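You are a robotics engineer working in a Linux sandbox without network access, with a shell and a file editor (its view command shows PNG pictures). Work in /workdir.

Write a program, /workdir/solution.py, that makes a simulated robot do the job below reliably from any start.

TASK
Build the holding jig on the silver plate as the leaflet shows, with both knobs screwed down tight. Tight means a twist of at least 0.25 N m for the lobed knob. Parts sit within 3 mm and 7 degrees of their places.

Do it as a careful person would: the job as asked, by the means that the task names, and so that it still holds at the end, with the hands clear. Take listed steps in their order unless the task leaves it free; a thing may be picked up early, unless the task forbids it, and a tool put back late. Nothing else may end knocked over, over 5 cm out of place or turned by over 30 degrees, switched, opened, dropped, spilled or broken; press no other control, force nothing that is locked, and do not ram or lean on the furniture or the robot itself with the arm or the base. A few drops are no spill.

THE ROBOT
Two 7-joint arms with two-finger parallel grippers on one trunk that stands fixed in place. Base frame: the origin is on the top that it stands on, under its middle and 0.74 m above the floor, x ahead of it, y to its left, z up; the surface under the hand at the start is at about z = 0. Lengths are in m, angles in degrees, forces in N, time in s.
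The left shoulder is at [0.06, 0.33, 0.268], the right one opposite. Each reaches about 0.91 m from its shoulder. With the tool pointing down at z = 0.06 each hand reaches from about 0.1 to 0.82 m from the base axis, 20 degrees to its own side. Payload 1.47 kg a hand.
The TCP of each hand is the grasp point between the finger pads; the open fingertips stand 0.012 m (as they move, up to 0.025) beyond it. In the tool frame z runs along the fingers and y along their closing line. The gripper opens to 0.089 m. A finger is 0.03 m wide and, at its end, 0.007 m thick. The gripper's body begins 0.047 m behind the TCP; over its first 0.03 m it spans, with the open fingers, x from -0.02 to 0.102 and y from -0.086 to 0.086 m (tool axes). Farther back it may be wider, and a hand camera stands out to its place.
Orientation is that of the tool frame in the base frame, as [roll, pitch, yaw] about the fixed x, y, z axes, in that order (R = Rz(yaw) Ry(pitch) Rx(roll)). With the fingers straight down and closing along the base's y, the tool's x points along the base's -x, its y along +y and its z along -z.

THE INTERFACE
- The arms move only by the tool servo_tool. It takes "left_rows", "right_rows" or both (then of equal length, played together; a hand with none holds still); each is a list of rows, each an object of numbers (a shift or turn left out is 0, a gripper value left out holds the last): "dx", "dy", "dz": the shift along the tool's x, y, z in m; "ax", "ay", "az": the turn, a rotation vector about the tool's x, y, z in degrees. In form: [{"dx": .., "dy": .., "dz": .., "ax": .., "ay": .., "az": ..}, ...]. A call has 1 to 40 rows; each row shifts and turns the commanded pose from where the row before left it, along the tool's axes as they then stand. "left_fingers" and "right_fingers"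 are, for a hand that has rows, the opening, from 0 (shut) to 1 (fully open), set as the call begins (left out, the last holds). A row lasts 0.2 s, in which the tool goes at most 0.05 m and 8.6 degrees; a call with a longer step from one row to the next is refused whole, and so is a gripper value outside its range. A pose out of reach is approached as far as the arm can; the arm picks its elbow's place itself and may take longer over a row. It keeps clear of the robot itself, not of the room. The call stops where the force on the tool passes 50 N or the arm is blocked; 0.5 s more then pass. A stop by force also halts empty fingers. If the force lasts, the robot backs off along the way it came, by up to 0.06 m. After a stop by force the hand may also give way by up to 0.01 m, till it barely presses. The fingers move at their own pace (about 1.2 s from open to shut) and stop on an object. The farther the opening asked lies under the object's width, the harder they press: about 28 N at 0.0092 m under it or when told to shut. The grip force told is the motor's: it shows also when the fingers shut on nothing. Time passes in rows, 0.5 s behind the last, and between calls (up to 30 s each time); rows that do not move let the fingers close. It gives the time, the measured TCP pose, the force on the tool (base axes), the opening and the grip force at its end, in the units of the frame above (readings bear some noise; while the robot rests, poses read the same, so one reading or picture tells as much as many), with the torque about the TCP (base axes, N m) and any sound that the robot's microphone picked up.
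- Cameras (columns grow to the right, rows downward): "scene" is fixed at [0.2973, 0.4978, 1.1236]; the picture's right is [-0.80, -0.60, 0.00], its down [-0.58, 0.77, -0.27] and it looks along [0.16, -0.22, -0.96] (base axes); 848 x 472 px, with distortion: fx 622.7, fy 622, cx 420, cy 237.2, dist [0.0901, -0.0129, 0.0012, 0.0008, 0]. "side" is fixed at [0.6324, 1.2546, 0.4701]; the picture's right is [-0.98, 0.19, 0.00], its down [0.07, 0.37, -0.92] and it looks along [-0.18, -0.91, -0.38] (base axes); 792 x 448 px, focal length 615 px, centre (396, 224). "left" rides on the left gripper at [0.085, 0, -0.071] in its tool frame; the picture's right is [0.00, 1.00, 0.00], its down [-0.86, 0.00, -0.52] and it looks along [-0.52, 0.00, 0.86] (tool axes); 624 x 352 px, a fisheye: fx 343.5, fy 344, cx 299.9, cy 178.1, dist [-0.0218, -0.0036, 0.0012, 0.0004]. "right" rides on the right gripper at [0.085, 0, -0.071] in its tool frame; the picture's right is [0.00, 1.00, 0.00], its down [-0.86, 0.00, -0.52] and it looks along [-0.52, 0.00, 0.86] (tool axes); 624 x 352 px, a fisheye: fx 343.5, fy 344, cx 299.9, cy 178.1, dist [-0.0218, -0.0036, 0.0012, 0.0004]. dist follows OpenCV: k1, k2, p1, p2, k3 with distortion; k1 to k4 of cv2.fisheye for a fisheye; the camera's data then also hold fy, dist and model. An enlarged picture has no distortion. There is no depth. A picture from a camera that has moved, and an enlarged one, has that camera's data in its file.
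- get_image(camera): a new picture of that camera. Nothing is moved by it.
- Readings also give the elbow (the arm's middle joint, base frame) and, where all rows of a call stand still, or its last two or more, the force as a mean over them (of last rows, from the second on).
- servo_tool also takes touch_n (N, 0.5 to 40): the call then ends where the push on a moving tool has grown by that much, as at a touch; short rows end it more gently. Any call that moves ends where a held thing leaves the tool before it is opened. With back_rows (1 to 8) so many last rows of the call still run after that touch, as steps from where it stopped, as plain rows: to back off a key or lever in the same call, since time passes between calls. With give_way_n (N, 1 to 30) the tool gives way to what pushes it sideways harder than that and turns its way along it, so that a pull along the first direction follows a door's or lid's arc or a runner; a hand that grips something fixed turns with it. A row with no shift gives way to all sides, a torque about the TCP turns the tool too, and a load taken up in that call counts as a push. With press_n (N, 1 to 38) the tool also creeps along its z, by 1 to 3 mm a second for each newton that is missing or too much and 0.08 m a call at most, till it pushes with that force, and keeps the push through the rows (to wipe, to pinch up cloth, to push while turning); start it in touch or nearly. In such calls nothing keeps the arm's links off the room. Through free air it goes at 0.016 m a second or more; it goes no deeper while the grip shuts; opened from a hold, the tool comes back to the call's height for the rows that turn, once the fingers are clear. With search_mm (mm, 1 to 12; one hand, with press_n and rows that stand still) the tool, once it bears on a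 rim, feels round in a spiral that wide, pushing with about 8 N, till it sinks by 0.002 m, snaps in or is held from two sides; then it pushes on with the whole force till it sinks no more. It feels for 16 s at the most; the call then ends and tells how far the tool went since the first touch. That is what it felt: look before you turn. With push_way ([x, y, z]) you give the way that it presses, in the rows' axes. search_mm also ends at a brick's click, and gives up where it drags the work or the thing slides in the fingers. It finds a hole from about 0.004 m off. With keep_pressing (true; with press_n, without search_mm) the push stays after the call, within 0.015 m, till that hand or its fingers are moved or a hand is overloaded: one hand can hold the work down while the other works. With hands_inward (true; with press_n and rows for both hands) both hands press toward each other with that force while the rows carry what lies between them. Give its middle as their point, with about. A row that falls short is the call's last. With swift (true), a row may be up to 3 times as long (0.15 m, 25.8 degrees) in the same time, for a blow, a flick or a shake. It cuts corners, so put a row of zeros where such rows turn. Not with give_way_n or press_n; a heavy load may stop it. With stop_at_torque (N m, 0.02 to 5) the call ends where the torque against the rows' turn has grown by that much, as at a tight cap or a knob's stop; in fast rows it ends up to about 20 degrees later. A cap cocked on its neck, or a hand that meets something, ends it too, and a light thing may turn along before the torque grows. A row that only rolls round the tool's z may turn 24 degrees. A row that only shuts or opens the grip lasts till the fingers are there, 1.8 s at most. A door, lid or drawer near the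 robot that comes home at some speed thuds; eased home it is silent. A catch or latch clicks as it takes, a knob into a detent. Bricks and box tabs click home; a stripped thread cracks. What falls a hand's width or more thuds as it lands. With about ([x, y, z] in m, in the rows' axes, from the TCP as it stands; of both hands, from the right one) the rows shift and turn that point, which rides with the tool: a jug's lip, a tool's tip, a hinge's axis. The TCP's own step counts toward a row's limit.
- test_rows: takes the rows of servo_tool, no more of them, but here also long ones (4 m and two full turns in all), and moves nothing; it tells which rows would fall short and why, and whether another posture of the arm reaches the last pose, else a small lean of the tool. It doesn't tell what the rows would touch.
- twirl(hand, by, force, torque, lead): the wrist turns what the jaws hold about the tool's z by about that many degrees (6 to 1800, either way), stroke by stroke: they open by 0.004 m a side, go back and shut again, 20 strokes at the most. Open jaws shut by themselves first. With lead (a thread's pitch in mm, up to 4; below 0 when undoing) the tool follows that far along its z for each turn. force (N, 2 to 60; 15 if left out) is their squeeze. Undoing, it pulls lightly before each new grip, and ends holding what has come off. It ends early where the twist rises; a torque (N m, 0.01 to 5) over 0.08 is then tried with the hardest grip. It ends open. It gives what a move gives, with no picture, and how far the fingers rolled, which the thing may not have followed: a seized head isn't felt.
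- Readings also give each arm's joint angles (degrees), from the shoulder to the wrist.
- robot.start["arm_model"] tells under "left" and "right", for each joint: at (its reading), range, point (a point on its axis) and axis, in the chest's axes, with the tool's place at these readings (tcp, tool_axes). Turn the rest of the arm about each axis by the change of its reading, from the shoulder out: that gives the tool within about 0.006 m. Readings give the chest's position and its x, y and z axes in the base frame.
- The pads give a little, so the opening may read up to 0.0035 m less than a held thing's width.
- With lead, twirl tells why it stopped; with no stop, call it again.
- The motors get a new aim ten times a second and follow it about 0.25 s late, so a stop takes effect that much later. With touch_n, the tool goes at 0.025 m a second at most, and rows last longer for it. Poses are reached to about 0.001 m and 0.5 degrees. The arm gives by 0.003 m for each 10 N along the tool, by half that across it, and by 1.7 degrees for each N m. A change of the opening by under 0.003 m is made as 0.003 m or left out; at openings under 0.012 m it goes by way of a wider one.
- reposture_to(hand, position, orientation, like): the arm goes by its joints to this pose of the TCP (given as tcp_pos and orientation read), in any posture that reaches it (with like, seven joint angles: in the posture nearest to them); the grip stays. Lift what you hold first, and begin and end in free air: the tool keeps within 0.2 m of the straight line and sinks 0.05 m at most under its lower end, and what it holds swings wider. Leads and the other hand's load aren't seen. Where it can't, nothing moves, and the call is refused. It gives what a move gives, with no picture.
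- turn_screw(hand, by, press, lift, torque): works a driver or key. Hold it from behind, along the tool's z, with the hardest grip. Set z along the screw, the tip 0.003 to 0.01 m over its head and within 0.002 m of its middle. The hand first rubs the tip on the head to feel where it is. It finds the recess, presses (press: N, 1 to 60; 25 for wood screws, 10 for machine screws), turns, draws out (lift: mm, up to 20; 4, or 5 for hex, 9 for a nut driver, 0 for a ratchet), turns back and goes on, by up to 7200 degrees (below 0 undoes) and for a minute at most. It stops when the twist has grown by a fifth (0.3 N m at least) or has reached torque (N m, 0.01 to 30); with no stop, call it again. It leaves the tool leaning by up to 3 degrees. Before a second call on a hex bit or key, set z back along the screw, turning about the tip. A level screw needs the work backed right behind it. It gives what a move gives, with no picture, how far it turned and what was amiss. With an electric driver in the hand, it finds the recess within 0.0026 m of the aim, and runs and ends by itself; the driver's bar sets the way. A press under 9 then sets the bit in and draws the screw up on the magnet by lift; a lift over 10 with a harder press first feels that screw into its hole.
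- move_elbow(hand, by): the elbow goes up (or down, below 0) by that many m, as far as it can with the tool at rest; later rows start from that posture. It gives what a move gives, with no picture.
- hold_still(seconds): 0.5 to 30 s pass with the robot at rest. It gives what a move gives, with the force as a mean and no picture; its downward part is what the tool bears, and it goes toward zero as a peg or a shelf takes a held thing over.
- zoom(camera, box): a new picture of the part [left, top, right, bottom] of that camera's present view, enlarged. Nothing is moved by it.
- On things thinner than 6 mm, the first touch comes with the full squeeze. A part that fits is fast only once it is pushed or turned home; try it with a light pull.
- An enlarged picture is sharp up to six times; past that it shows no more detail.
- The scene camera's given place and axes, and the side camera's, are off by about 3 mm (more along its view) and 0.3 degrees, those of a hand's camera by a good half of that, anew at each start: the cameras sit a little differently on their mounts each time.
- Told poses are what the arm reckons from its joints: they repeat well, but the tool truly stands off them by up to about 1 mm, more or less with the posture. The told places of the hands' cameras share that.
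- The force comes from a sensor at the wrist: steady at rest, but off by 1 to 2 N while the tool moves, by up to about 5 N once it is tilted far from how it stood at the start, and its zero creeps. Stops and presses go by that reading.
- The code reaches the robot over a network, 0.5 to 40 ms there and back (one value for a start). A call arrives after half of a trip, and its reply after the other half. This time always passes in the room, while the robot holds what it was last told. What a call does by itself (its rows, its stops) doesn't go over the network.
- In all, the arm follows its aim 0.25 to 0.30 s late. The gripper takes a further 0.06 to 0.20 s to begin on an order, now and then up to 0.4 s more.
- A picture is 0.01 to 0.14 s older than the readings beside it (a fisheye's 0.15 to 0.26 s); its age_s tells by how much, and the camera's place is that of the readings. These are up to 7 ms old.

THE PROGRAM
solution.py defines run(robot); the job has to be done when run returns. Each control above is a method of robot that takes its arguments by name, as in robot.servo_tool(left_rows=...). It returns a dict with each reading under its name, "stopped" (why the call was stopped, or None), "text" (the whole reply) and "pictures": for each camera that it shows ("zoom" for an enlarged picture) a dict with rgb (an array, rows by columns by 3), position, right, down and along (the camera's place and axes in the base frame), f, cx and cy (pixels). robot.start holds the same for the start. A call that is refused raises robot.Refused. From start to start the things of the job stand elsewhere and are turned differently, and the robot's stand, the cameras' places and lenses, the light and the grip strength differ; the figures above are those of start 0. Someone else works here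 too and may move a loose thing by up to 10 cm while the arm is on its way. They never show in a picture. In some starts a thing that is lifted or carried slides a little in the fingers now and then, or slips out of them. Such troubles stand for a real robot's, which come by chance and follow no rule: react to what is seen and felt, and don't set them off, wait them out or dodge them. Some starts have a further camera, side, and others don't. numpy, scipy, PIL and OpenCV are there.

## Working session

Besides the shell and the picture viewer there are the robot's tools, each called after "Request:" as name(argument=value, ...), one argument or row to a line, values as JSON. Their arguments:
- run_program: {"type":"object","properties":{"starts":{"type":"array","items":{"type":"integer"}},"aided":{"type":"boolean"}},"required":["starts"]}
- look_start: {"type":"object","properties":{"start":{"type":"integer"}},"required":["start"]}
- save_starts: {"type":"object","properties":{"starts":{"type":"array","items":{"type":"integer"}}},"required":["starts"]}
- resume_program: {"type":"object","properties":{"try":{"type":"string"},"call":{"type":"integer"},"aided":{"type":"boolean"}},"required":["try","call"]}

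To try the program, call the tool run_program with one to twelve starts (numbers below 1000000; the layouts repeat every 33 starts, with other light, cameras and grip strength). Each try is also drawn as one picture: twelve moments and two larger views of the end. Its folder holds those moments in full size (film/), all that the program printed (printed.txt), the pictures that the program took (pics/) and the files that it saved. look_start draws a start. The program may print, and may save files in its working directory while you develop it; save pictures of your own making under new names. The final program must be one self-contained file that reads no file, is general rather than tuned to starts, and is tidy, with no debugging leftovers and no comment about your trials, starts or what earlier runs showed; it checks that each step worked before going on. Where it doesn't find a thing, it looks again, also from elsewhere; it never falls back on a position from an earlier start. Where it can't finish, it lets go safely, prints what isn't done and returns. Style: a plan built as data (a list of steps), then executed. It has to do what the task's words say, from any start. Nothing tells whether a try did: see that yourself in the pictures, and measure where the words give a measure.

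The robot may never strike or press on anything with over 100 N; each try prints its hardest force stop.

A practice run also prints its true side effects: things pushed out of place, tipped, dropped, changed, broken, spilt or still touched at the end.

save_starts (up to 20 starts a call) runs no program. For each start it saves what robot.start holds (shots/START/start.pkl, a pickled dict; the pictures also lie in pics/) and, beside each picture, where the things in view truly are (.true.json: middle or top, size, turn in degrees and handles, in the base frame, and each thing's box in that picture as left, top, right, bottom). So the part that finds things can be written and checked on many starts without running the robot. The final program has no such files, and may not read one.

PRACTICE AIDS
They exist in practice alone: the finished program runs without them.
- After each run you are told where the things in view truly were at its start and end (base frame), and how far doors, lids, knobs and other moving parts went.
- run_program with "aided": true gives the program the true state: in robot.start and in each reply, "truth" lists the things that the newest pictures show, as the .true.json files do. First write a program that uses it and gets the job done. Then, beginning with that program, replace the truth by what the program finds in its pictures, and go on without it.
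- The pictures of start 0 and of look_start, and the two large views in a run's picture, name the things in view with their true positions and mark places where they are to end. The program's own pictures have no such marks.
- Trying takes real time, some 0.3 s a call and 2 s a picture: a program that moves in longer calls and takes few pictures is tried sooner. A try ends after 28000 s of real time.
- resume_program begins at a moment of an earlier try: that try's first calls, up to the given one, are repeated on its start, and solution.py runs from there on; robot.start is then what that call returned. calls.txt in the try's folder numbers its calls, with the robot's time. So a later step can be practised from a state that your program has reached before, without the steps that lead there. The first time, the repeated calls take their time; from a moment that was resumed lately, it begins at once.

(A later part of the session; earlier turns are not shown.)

```bash
cd /workdir && cat src/d_layout.py; ls v | head -80
```

```text
# ---------------------------------------------------------------------------------------------
# The bench seen from above
# ---------------------------------------------------------------------------------------------

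class Grid:
    """Square cells over the space within the left arm's reach."""

    def __init__(self, cell):
        self.cell = cell
        self.origin = np.array([-0.25, -0.5])
        self.shape = (round(1.56 / cell), round(1.44 / cell))

    def points(self, height=0.0):
        rows, columns = np.indices(self.shape) + 0.5
        return np.dstack([columns * self.cell + self.origin[0], rows * self.cell + self.origin[1],
                          np.broadcast_to(height, self.shape)])

    def cells(self, points):
        return (points[..., :2] - self.origin) / self.cell

    def index(self, points):
        """The numbers of the cells under points, for reading a flattened map."""
        column, row = ((np.clip((points[..., i] - float(self.origin[i])) / self.cell, 0, size - 1))
                       .astype(np.int32) for i, size in enumerate(self.shape[::-1]))
        return row * self.shape[1] + column


def disc(radius):
    return cv2.getStructuringElement(cv2.MORPH_ELLIPSE, (2 * round(radius) + 1,) * 2)


def either_way(model, pose):
    """The two poses in which the plate or a tray has the same outline."""
    return pose, pose @ turn("z", 180, about=model.centre)


def colour_terms(rgb):
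    """Brightness, coolness and greenness, as logarithms."""
    red, green, blue = np.moveaxis(np.log(rgb + 4), -1, 0)
    return np.stack([(red + green + blue) / 3, blue - red, 2 * green - red - blue], axis=-1)


# How the large things differ from the wooden top, in those terms.
SURFACE_COLOURS = {PLATE: (0.55, 0.4, -0.08), TRAY: (-0.2, 0.4, 0.02), LEAFLET: (0.15, 0.28, -0.06)}
COLOUR_SCATTER = np.array([0.28, 0.11, 0.06])


class Overview:
    """A wide view, redrawn from above with its colours measured against the wooden top."""

    def __init__(self, view):
        self.view = view
        self.contents = []  # the parts that it turned out to show
        self.grid = Grid(4 * MM)
        terms, shown = self.plan(0.0)
        wood = shown & (terms[..., 1] < np.percentile(terms[shown][:, 1], 15) + 0.12)
        self.wood_colour = np.median(terms[wood], axis=0)
        wood = cv2.morphologyEx(wood.astype(np.uint8), cv2.MORPH_OPEN, disc(2))
        _, labels, sizes, _ = cv2.connectedComponentsWithStats(wood)
        rows, columns = np.nonzero(wood & (sizes[:, cv2.CC_STAT_AREA] > 1500)[labels])
        outline = cv2.convexHull(np.c_[columns, rows])
        self.bench = cv2.fillConvexPoly(np.zeros_like(wood), outline, 1)

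    def plan(self, height, grid=None):
        pixels = self.view.project((grid or self.grid).points(height))
        hidden = silhouettes(self.view, self.view.screens, 4)
        shown = self.view.shows(pixels) & (sample(hidden, pixels) == 0)
        return colour_terms(sample(self.view.rgb, pixels)), shown

    def find(self, model, count):
        """Likely poses of a large flat thing, from the colour within and around its face."""
        corners = model.solids[0].rings[-1]
        middle = corners.mean(0)
        rim = spread(corners, np.roll(corners, -1, axis=0), 30 * MM)[0] - middle
        inward = -unit(rim) * 12 * MM
        marks = np.vstack([rim + inward, 0.5 * rim, rim - inward]) + middle
        weights = np.repeat([0.7, 0.3, -1.0], len(rim)) / len(rim)
        layers = np.round(marks[:, 2] / (10 * MM)).astype(int)
        pad, likeness = 100, {}
        for layer in set(layers):
            terms, shown = self.plan(layer * 10 * MM)
            off = (terms - self.wood_colour - SURFACE_COLOURS[model]) / COLOUR_SCATTER
            alike = np.where(shown, np.exp(-0.25 * np.sum(off ** 2, axis=-1)), 0.3)
            likeness[layer] = np.pad(cv2.blur(alike.astype(np.float32), (3, 3)), pad)
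        headings = np.arange(0, 360, 4)
        height, width = self.grid.shape
        scores = np.zeros((len(headings), height, width), np.float32)
        for score, heading in zip(scores, headings):
            steps = np.round(carry(turn("z", heading), marks)[:, :2] / self.grid.cell).astype(int)
            for (x, y), layer, weight in zip(steps + pad, layers, weights):
                score += np.float32(weight) * likeness[layer][y:y + height, x:x + width]
        best, places, poses = scores.max(0) * self.bench, self.grid.points(), []
        for _ in range(count):
            cell = np.unravel_index(best.argmax(), best.shape)
            poses.append(shift(*places[cell]) @ turn("z", headings[scores[:, *cell].argmax()]))
            best[np.linalg.norm(places - places[cell], axis=-1) < 0.12] = 0
        return poses

    def locate(self, model, count, contents=(), enough=0.38):
        """The things of a large flat kind that the view bears out, at most so many."""
        found = []
        for pose in self.find(model, count + 1):
            options = []
            for start in either_way(model, pose):
                group = [Thing(model, start)] + [part.at(start @ part.nest) for part in contents]
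                motion = fit(group[:1], [self.view], level(20, 6), reaches=(16, 10, 6, 4, 3))
                group = [thing.moved(motion) for thing in group]
                scores = [agreement(thing, [self.view], tolerance=2.5) for thing in group]
                options.append(((scores[0] + np.mean(scores)) / 2, group[0]))
            found.append(best_of(options))
            note("locate", [round(float(f[0]), 2) for f in options])  # DEV
        found.sort(key=lambda option: -option[0])
        return [thing for score, thing in found[:count] if score > enough]

    def on_bench(self, points, margin):
        inner = cv2.erode(self.bench, disc(margin / self.grid.cell))
        return inner.ravel()[self.grid.index(points)] > 0

    def clutter(self, surfaces, known, earlier=None):
        """Places on the bench where something lies that is not among the known things.

        Given an earlier overview from the same camera, only what has come since then counts.
        """
        grid = Grid(2 * MM)
        kinds, heights = np.zeros(grid.shape, np.uint8), np.zeros(grid.shape)
        for kind, surface in enumerate(surfaces, 1):
            face = carry(surface.pose, surface.model.solids[0].rings[-1])
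            cv2.fillConvexPoly(kinds, grid.cells(face).astype(np.int32), kind)
            heights[kinds == kind] = face[0, 2]
        places = grid.points(heights)
        pixels = self.view.project(places)
        terms, shown = self.plan(heights, grid)
        shown &= self.on_bench(places, 12 * MM)
        covered = silhouettes(self.view, known, 6)
        for surface in surfaces:
            covered |= markings(self.view, surface)
        odd = oddities(terms, kinds, shown & (sample(covered, pixels) == 0))
        if earlier:
            terms_then, shown_then = earlier.plan(heights, grid)
            shown &= shown_then & (sample(silhouettes(self.view, known, 3), pixels) == 0)
            change = cv2.blur(terms - terms_then, (3, 3))
            change = (change - np.median(change[shown], 0)) / COLOUR_SCATTER
            vacated = sample(silhouettes(self.view, earlier.contents, 14), pixels) > 0
            odd = np.where(vacated, odd, shown & (np.linalg.norm(change, axis=-1) > 0.7))
        odd = cv2.morphologyEx(odd.astype(np.uint8), cv2.MORPH_CLOSE, disc(1))
        odd = cv2.morphologyEx(odd, cv2.MORPH_OPEN, disc(2))
        self.odd = odd; self.shown = shown; self.terms = terms  # DEV
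        count, labels = cv2.connectedComponents(cv2.dilate(odd, disc(2)))
        blobs = [places[(labels == label) & (odd > 0)] for label in range(1, count)]
        sites = [np.r_[blob[:, :2].mean(0), np.median(blob[:, 2])]
                 for blob in blobs if 25 <= len(blob) <= 2000]
        eye = self.view.eye
        return [site + (eye - site) * (1, 1, 0) * 0.02 / eye[2] for site in sites]  # less parallax


def oddities(terms, kinds, shown):
    """Which cells differ in colour from the surface of their kind around them."""
    odd = np.zeros(kinds.shape, bool)
    for kind in np.unique(kinds[shown]):
        area = shown & (kinds == kind)
        off = (terms - np.median(terms[area], axis=0)) / COLOUR_SCATTER
        plain = (area & (np.abs(off).max(-1) < 2)).astype(np.float32)
        share = cv2.blur(plain, (41, 41)) + 1e-6
        usual = cv2.blur(off * plain[..., None], (41, 41)) / share[..., None]
        odd |= area & (np.linalg.norm(off - usual, axis=-1) > 1.1)
    return odd


def silhouettes(view, things, margin):
    """A mask of the pixels that things cover, widened by a margin in millimetres."""
    mask = np.zeros(view.size[::-1], np.uint8)
    for thing in things:
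        for solid in thing.model.solids:
            corners = carry(thing.pose, solid.corners)
            corners = corners[(corners - view.eye) @ view.pose[:3, 2] > 0.02]
            if len(corners) > 2:
                outline = cv2.convexHull(view.project(corners).astype(np.int32))
                width = 2 * margin * MM * view.pixels_per_metre(corners.mean(0))
                cv2.fillConvexPoly(mask, outline, 1)
                cv2.polylines(mask, [outline], True, 1, int(np.clip(width, 1, 60)))
    return mask


def markings(view, surface):
    """A mask of the pixels near the edges, holes and studs of the plate or a tray."""
    mask = np.zeros(view.size[::-1], np.uint8)
    radius = int(5 * MM * view.pixels_per_metre(surface.centre)) + 1
    for pixel in view.project(carry(surface.pose, surface.model.points)).astype(int):
        cv2.circle(mask, tuple(map(int, pixel)), radius, 1, -1)
    return mask
009_start34.txt
009_start37.txt
1.txt
2.txt
a.png
b.png
ends.png
far.png
leaf.png
leaflets.png
m1.png
m2.png
scenes.png
z1.png
z2.png
```

View /workdir/v/leaf.png

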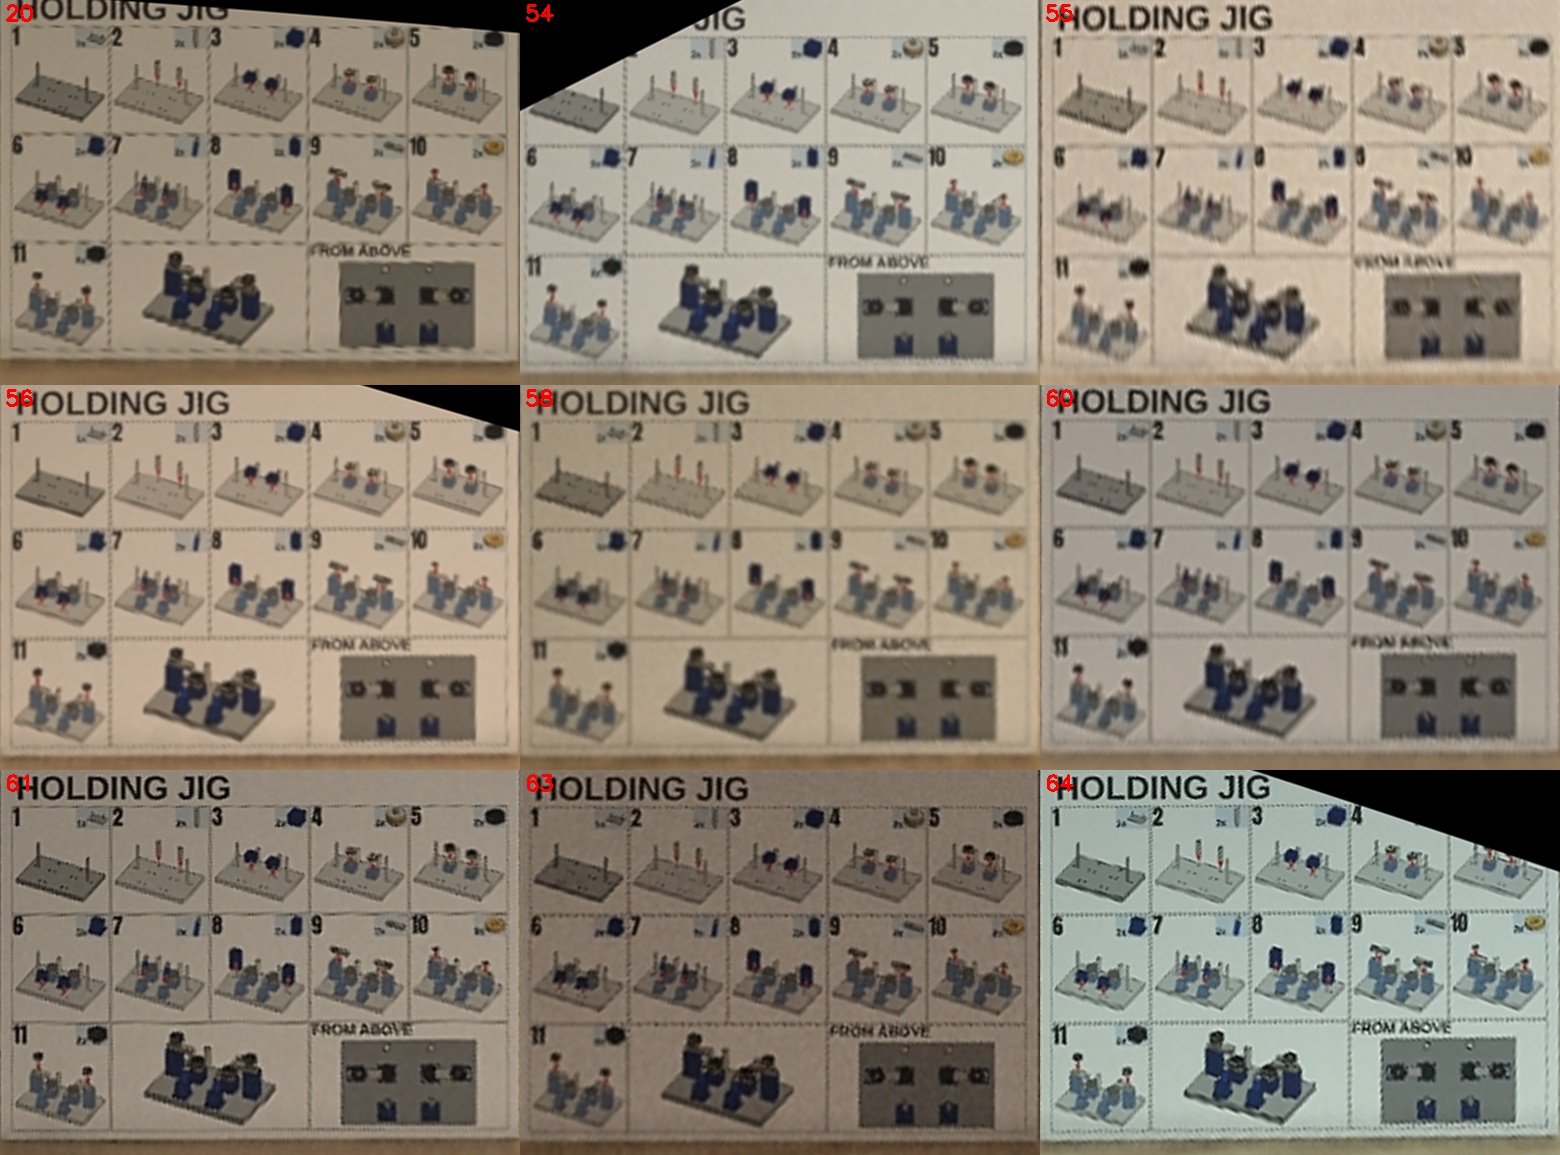

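```bash
cd /workdir && cat src/b_models.py
```

```text
# ---------------------------------------------------------------------------------------------
# The things of the job (all sizes in millimetres)
# ---------------------------------------------------------------------------------------------

UNDERSIDE = turn("x", 180)
HALF_TURN = turn("z", 180)
ROUND = [turn("z", angle) for angle in range(0, 360, 15)]


@dataclass(eq=False)
class Part:
    """A kind of part.  Its origin lies at its foot, and it goes in against its z axis."""
    name: str
    model: Model
    nest: np.ndarray    # its pose in a parts tray
    entry: float        # how far above its seat it first meets what takes it
    grips: list         # (solid, frame): that solid can be held along the y axis of that frame
    twins: tuple = (np.eye(4),)  # the motions that leave it looking the same
    slack: float = 0.0  # how far above its seat it is let go, to slide home by itself
    lookalikes: tuple = ()  # the motions that leave it looking nearly the same
    pitch: float = 0.0  # of its thread, if it is screwed on

    def at(self, pose):
        return Thing(self.model, pose, self)

    @cached_property
    def centre_of_mass(self):
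        solids = self.model.solids
        masses = [solid.volume * (2.5 if solid.colour == "metal" else 1) for solid in solids]
        return np.average([solid.corners.mean(0) for solid in solids], 0, masses)

    @cached_property
    def hull(self):
        """The corners on which it can lie, measured from its centre of mass."""
        return self.model.corners[ConvexHull(self.model.corners).vertices] - self.centre_of_mass

    @cached_property
    def rests(self):
        """The ways it can lie on a level surface: for each, the upward direction in every twin."""
        planes = np.unique(ConvexHull(self.hull).equations.round(5), axis=0)
        rests = []
        for plane in planes[np.argsort(-planes[:, 3])]:
            up = -plane[:3]
            stands = (planes[:, :3] @ (up * plane[3]) + planes[:, 3]).max() < 0.05 * MM
            if stands and all(angle_between(others, up).min() > 12 for others in rests):
                rests.append(np.array(self.twins)[:, :3, :3] @ up)
        return np.array(rests)

    @cached_property
    def basins(self):
        """Upward directions all round, and the rest into which it topples from each."""
        count = np.arange(4000) + 0.5
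        z, longitude = count / 2000 - 1, count * np.pi * (1 + 5 ** 0.5)
        radius = np.sqrt(1 - z * z)
        tree = KDTree(np.c_[radius * np.cos(longitude), radius * np.sin(longitude), z])
        near = tree.query(tree.data, 12)[1]
        lower = near[range(len(near)), (tree.data @ self.hull.T).min(1)[near].argmax(1)]
        for _ in range(8):
            lower = lower[lower]
        return tree, (self.rests @ tree.data[lower].T).max(1).argmax(0)

    def topple(self, ups):
        """The rests into which it settles from upward directions, and what then points up."""
        tree, rests = self.basins
        rests = rests[tree.query(ups)[1]]
        twins = np.einsum("...ti,...i->...t", self.rests[rests], ups).argmax(-1)
        return rests, self.rests[rests, twins]

    def settled(self, pose):
        """The pose in which it comes to lie when it is let go just over the bench."""
        up = pose[:3, :3] @ self.topple(pose[2, :3])[1]
        corners = carry(pose, self.model.corners)
        pose = nudge(pose, corners[corners[:, 2].argmin()], np.r_[0, 0, 0, rotation_onto(up, UP)])
        return shift(z=-carry(pose, self.model.corners)[:, 2].min()) @ pose


def laid(model, axes):
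    """The pose with these axes in which a model touches z = 0, its middle over the origin."""
    pose = np.eye(4)
    pose[:3, :3] = axes
    pose[:3, 3] = -(axes @ model.centre)
    pose[2, 3] = -(model.corners @ axes[2]).min()
    return pose


def across(frames, solid=0):
    return [(solid, frame) for frame in frames]


def lobes(z, inset):
    angles = np.arange(48) * np.pi / 24
    ring = circle(1, z, 48)
    ring[:, :2] *= (17.5 - inset + 1.37 * np.cos(6 * angles))[:, None]
    return ring


HOLDER_BLOCK = at(0, -5.1, 12.1) @ turn("x", -20)
HOLDER_MOUTH = HOLDER_BLOCK @ at(z=26.2)

POST = Part(
    "stop post",
    Model([rod(7.5, 0, 62, "pale", (1.5, 1.5)), rod(4, -11.7, 0, "metal", (1.5, 0))]),
    nest=at(123, 0, 22.4), entry=12, grips=across(ROUND[:1]), twins=ROUND)
RISER = Part(
    "riser block",
    Model([block((-18, 18), (-18, 18), (0, 30), "blue"), dowel(-11), dowel(11)],
          bore(6.4, 1.2, at(z=30))),
    nest=at(100, 64, 22.4), entry=11, grips=across(ROUND[::6]), twins=ROUND[::12],
    lookalikes=ROUND[6:7])
CELL = Part(
    "load cell",
    Model([rod(16, 0, 5, "metal", (1.1, 0)), rod(16, 5, 10, "metal"),
           rod(16, 10, 15, "metal", (0, 1.1)), rod(5, 15, 22, "metal", (0, 1.5)),
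           rod(6, -9, 0, "metal", (1.5, 0))]),
    nest=at(0, 0, 22.4), entry=9, grips=across(ROUND[:1]), twins=ROUND)
PAD = Part(
    "rest pad",
    Model([rod(20, 0, 13, "black", (0, 1.5))], bore(5.4, 1.5, UNDERSIDE)),
    nest=at(96, -64, 22.4), entry=7, grips=across(ROUND[:1]), twins=ROUND)
HOLDER = Part(
    "probe holder",
    Model([block((-14.9, 14.9), (-14, 14), (0, 26.2), "blue", HOLDER_BLOCK),
           block((-18, 18), (-20.1, 17.9), (0, 6.8), "blue"),
           slab([(6.8, -18.1), (6.8, 8), (16.8, -18.1)], -14.5, 14.5, "blue", turn("y", -90)),
           dowel(-11), dowel(11)], bore(9.5, 1.7, HOLDER_MOUTH)),
    nest=at(12, 66, 22.4), entry=11,
    grips=across(HOLDER_BLOCK @ ROUND[::6]) + across(ROUND[::6], solid=1))
PROBE = Part(
    "touch probe",
    Model([rod(9, 0, 53, "blue", (1.8, 0)), rod(8, 53, 64, "metal", (0, 1)),
           rod(4, 64, 74, "metal", (0, 2))]),
    nest=at(63, 0, 4.4), entry=20, grips=across(ROUND[:1]), twins=ROUND)
TOWER = Part(
    "clamp tower",
    Model([block((-24.1, 11.9), (-15, 15), (0, 72), "blue"), dowel(-15),
           rod(2.5, 72, 80.8, "metal", (0, 1), at(-15))],
          bore(4.5, 1.7, at(z=72)) + bore(4.5, 1.7, UNDERSIDE)),
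    nest=at(-72, 66, 22.4), entry=102, grips=across(ROUND[::6]))
ARM = Part(
    "clamp arm",
    Model([block((-22.3, 46.4), (-8.9, 8.9), (0, 12), "metal", corner=2.5),
           rod(5, -6, 0, "blue", (1.1, 0), at(39.7))],
          [rim for face in (at(z=12), UNDERSIDE)
           for rim in bore(4.7, 1, face) + bore(2.9, 1, at(-15) @ face)]),
    nest=at(-98, 0, 29.4), entry=30,
    grips=across(ROUND[::6] + [turn("x", 90), turn("x", -90)]))
WASHER = Part(
    "brass washer",
    Model([rod(11.5, 0, 6, "metal", (0.5, 0.5))],
          bore(4.5, 1, at(z=6)) + bore(4.5, 1, UNDERSIDE), spacing=MM),
    nest=at(-80, -64, 29.4), entry=18, grips=across(ROUND[:1]),
    twins=ROUND + [twin @ at(z=6) @ UNDERSIDE for twin in ROUND], slack=3)
KNOB = Part(
    "lobed knob",
    Model([Solid([lobes(9, 1.9), lobes(10.9, 0), lobes(19.8, 0), lobes(21.7, 1.9)], "black"),
           rod(8.75, 0, 9, "black")]),
    nest=at(8, -64, 22.4) @ turn("z", 30), entry=12, grips=across(ROUND[2:3]), twins=ROUND[::4],
    slack=8, pitch=1.25)
PARTS = [POST, RISER, CELL, PAD, HOLDER, PROBE, TOWER, ARM, WASHER, KNOB]

PLATE_HOLES = [(44, 71, 5), (33, 18, 4), (55, 18, 4), (115, 18, 4), (33, -57, 4), (55, -57, 4)]
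PLATE = Model(
    [block((-135, 135), (-85, 85), (0, 18), "pale")]
    + [rod(4, 18, 120, "metal", (0, 1.5), at(x, 18)) for x in (-100, 100)],
    [rim for x, y, radius in PLATE_HOLES for side in (-1, 1)
     for rim in bore(radius, 0, at(side * x, y, 18))], spacing=2.5 * MM)
TRAY_HOLES = [(1, 66, 3.7), (23, 66, 3.7), (89, 64, 3.7), (111, 64, 3.7), (0, 0, 6.7)]
TRAY = Model([block((-126.6, 143.1), (-92, 91.7), (0, 22.4), "green", corner=4)],
             [rim for x, y, radius in TRAY_HOLES for rim in bore(radius, 0, at(x, y, 22.4))],
             spacing=3 * MM)
LEAFLET = Model([block((-208, 208), (-154, 154), (-4, 0), "pale", turn("x", 60) @ at(y=154))],
                spacing=8 * MM)
LEAFLET_AND_WALL = Model([block((-218, 218), (0, 320), (-4, 10), "pale", turn("x", 60)),
                          block((-1000, 1000), (135, 600), (0, 950), "pale")], spacing=1)
ROBOT = Model([rod(64, 0, 88, "pale"), block((-125, 84), (-32, 32), (85, 116), "black"),
               block((-140, 24), (-24, 24), (116, 400), "black")]
              + [rod(70, 0, 350, "pale", pose=at(60, y)) for y in (-330, 330)], spacing=1)
UNKNOWN = Model([rod(36, 0, 55, "pale")], spacing=1)

FULL_OPENING = 88.8
HAND_BODY = [block((-21, 21), (-53, 53), (-75, -47), "pale"),
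             block((-56, 30), (-53, 53), (-120, -75), "pale"),
             block((72, 110), (-15, 15), (-100, -60), "black")]
HAND_CAMERA = at(85, 0, -71) @ turn("y", -31.1) @ turn("z", 90)


def fingertip(opening):
    """How far the fingertips stand beyond the TCP; the fingers swing out on links."""
    return np.sqrt(55 ** 2 - (35.465 - (FULL_OPENING - opening) / 2) ** 2) - 30


@cache
def fingers(opening):
    """The fingers and their links in the tool frame."""
    tip, half = fingertip(opening), opening / 2
    pad = [(tip - 39, -15.5), (tip - 4, -15.5), (tip - 1.2, -14.3), (tip, -11.5),
           (tip, 11.5), (tip - 1.2, 14.3), (tip - 4, 15.5), (tip - 39, 15.5)]
    knuckle = min(half + 52, 86)
    link = [(tip - 38, half + 4), (tip - 39, half + 19), (tip - 54, half + 35),
            (tip - 64, knuckle), (-85, knuckle), (-85, 10), (tip - 60, half - 4)]
    solids = []
    for side in (np.eye(4), HALF_TURN):
        across = side @ turn("y", -90)
        solids += [slab(pad, half, half + 6.6, "black", across @ turn("x", -90)),
                   block((-9.5, 9.5), (half + 6, half + 13.7), (tip - 48, tip - 8), "black", side),
                   slab(link, -14, 14, "black", across)]
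    return Model(solids, spacing=1)


@cache
def hand_points(*openings):
    """Points on the hand and wrist, in the tool frame, for keeping them clear of things."""
    pads = [solid for opening in openings for solid in fingers(opening).solids[::3]]
    others = HAND_BODY + [solid for solid in fingers(max(openings)).solids if solid not in pads]
    points = [solid.skin(6 * MM) for solid in pads] + [solid.skin(7.5 * MM) for solid in others]
    return np.vstack(points + [circle(66, z, 16) * MM for z in (-200, -250, -300)])
```

```bash
cd /workdir && cp solution.py runs/sol_final2.py && md5sum solution.py && python -c "import solution; print(len(solution.PLAN))" && cat ends.py
```

```text
1d7d527a291d383fd2bbd670c3a8963d  solution.py
20
# python ends.py NNN : end-of-try crops around the plate
import sys,glob,cv2,numpy as np,json
ims=[]
for d in sorted(glob.glob(f'/workdir/runs/{sys.argv[1]}_start*'),key=lambda d:int(d.split('start')[1])):
    zs=sorted(glob.glob(d+'/pics/*_zoom.png'))
    im=cv2.resize(cv2.imread(zs[-1]),(400,400));cv2.putText(im,d.split('start')[1],(8,30),0,1,(0,0,255),2);ims.append(im)
while len(ims)%4: ims.append(ims[0]*0)
cv2.imwrite('/workdir/v/ends.png',np.vstack([np.hstack(ims[i:i+4]) for i in range(0,len(ims),4)]))
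```

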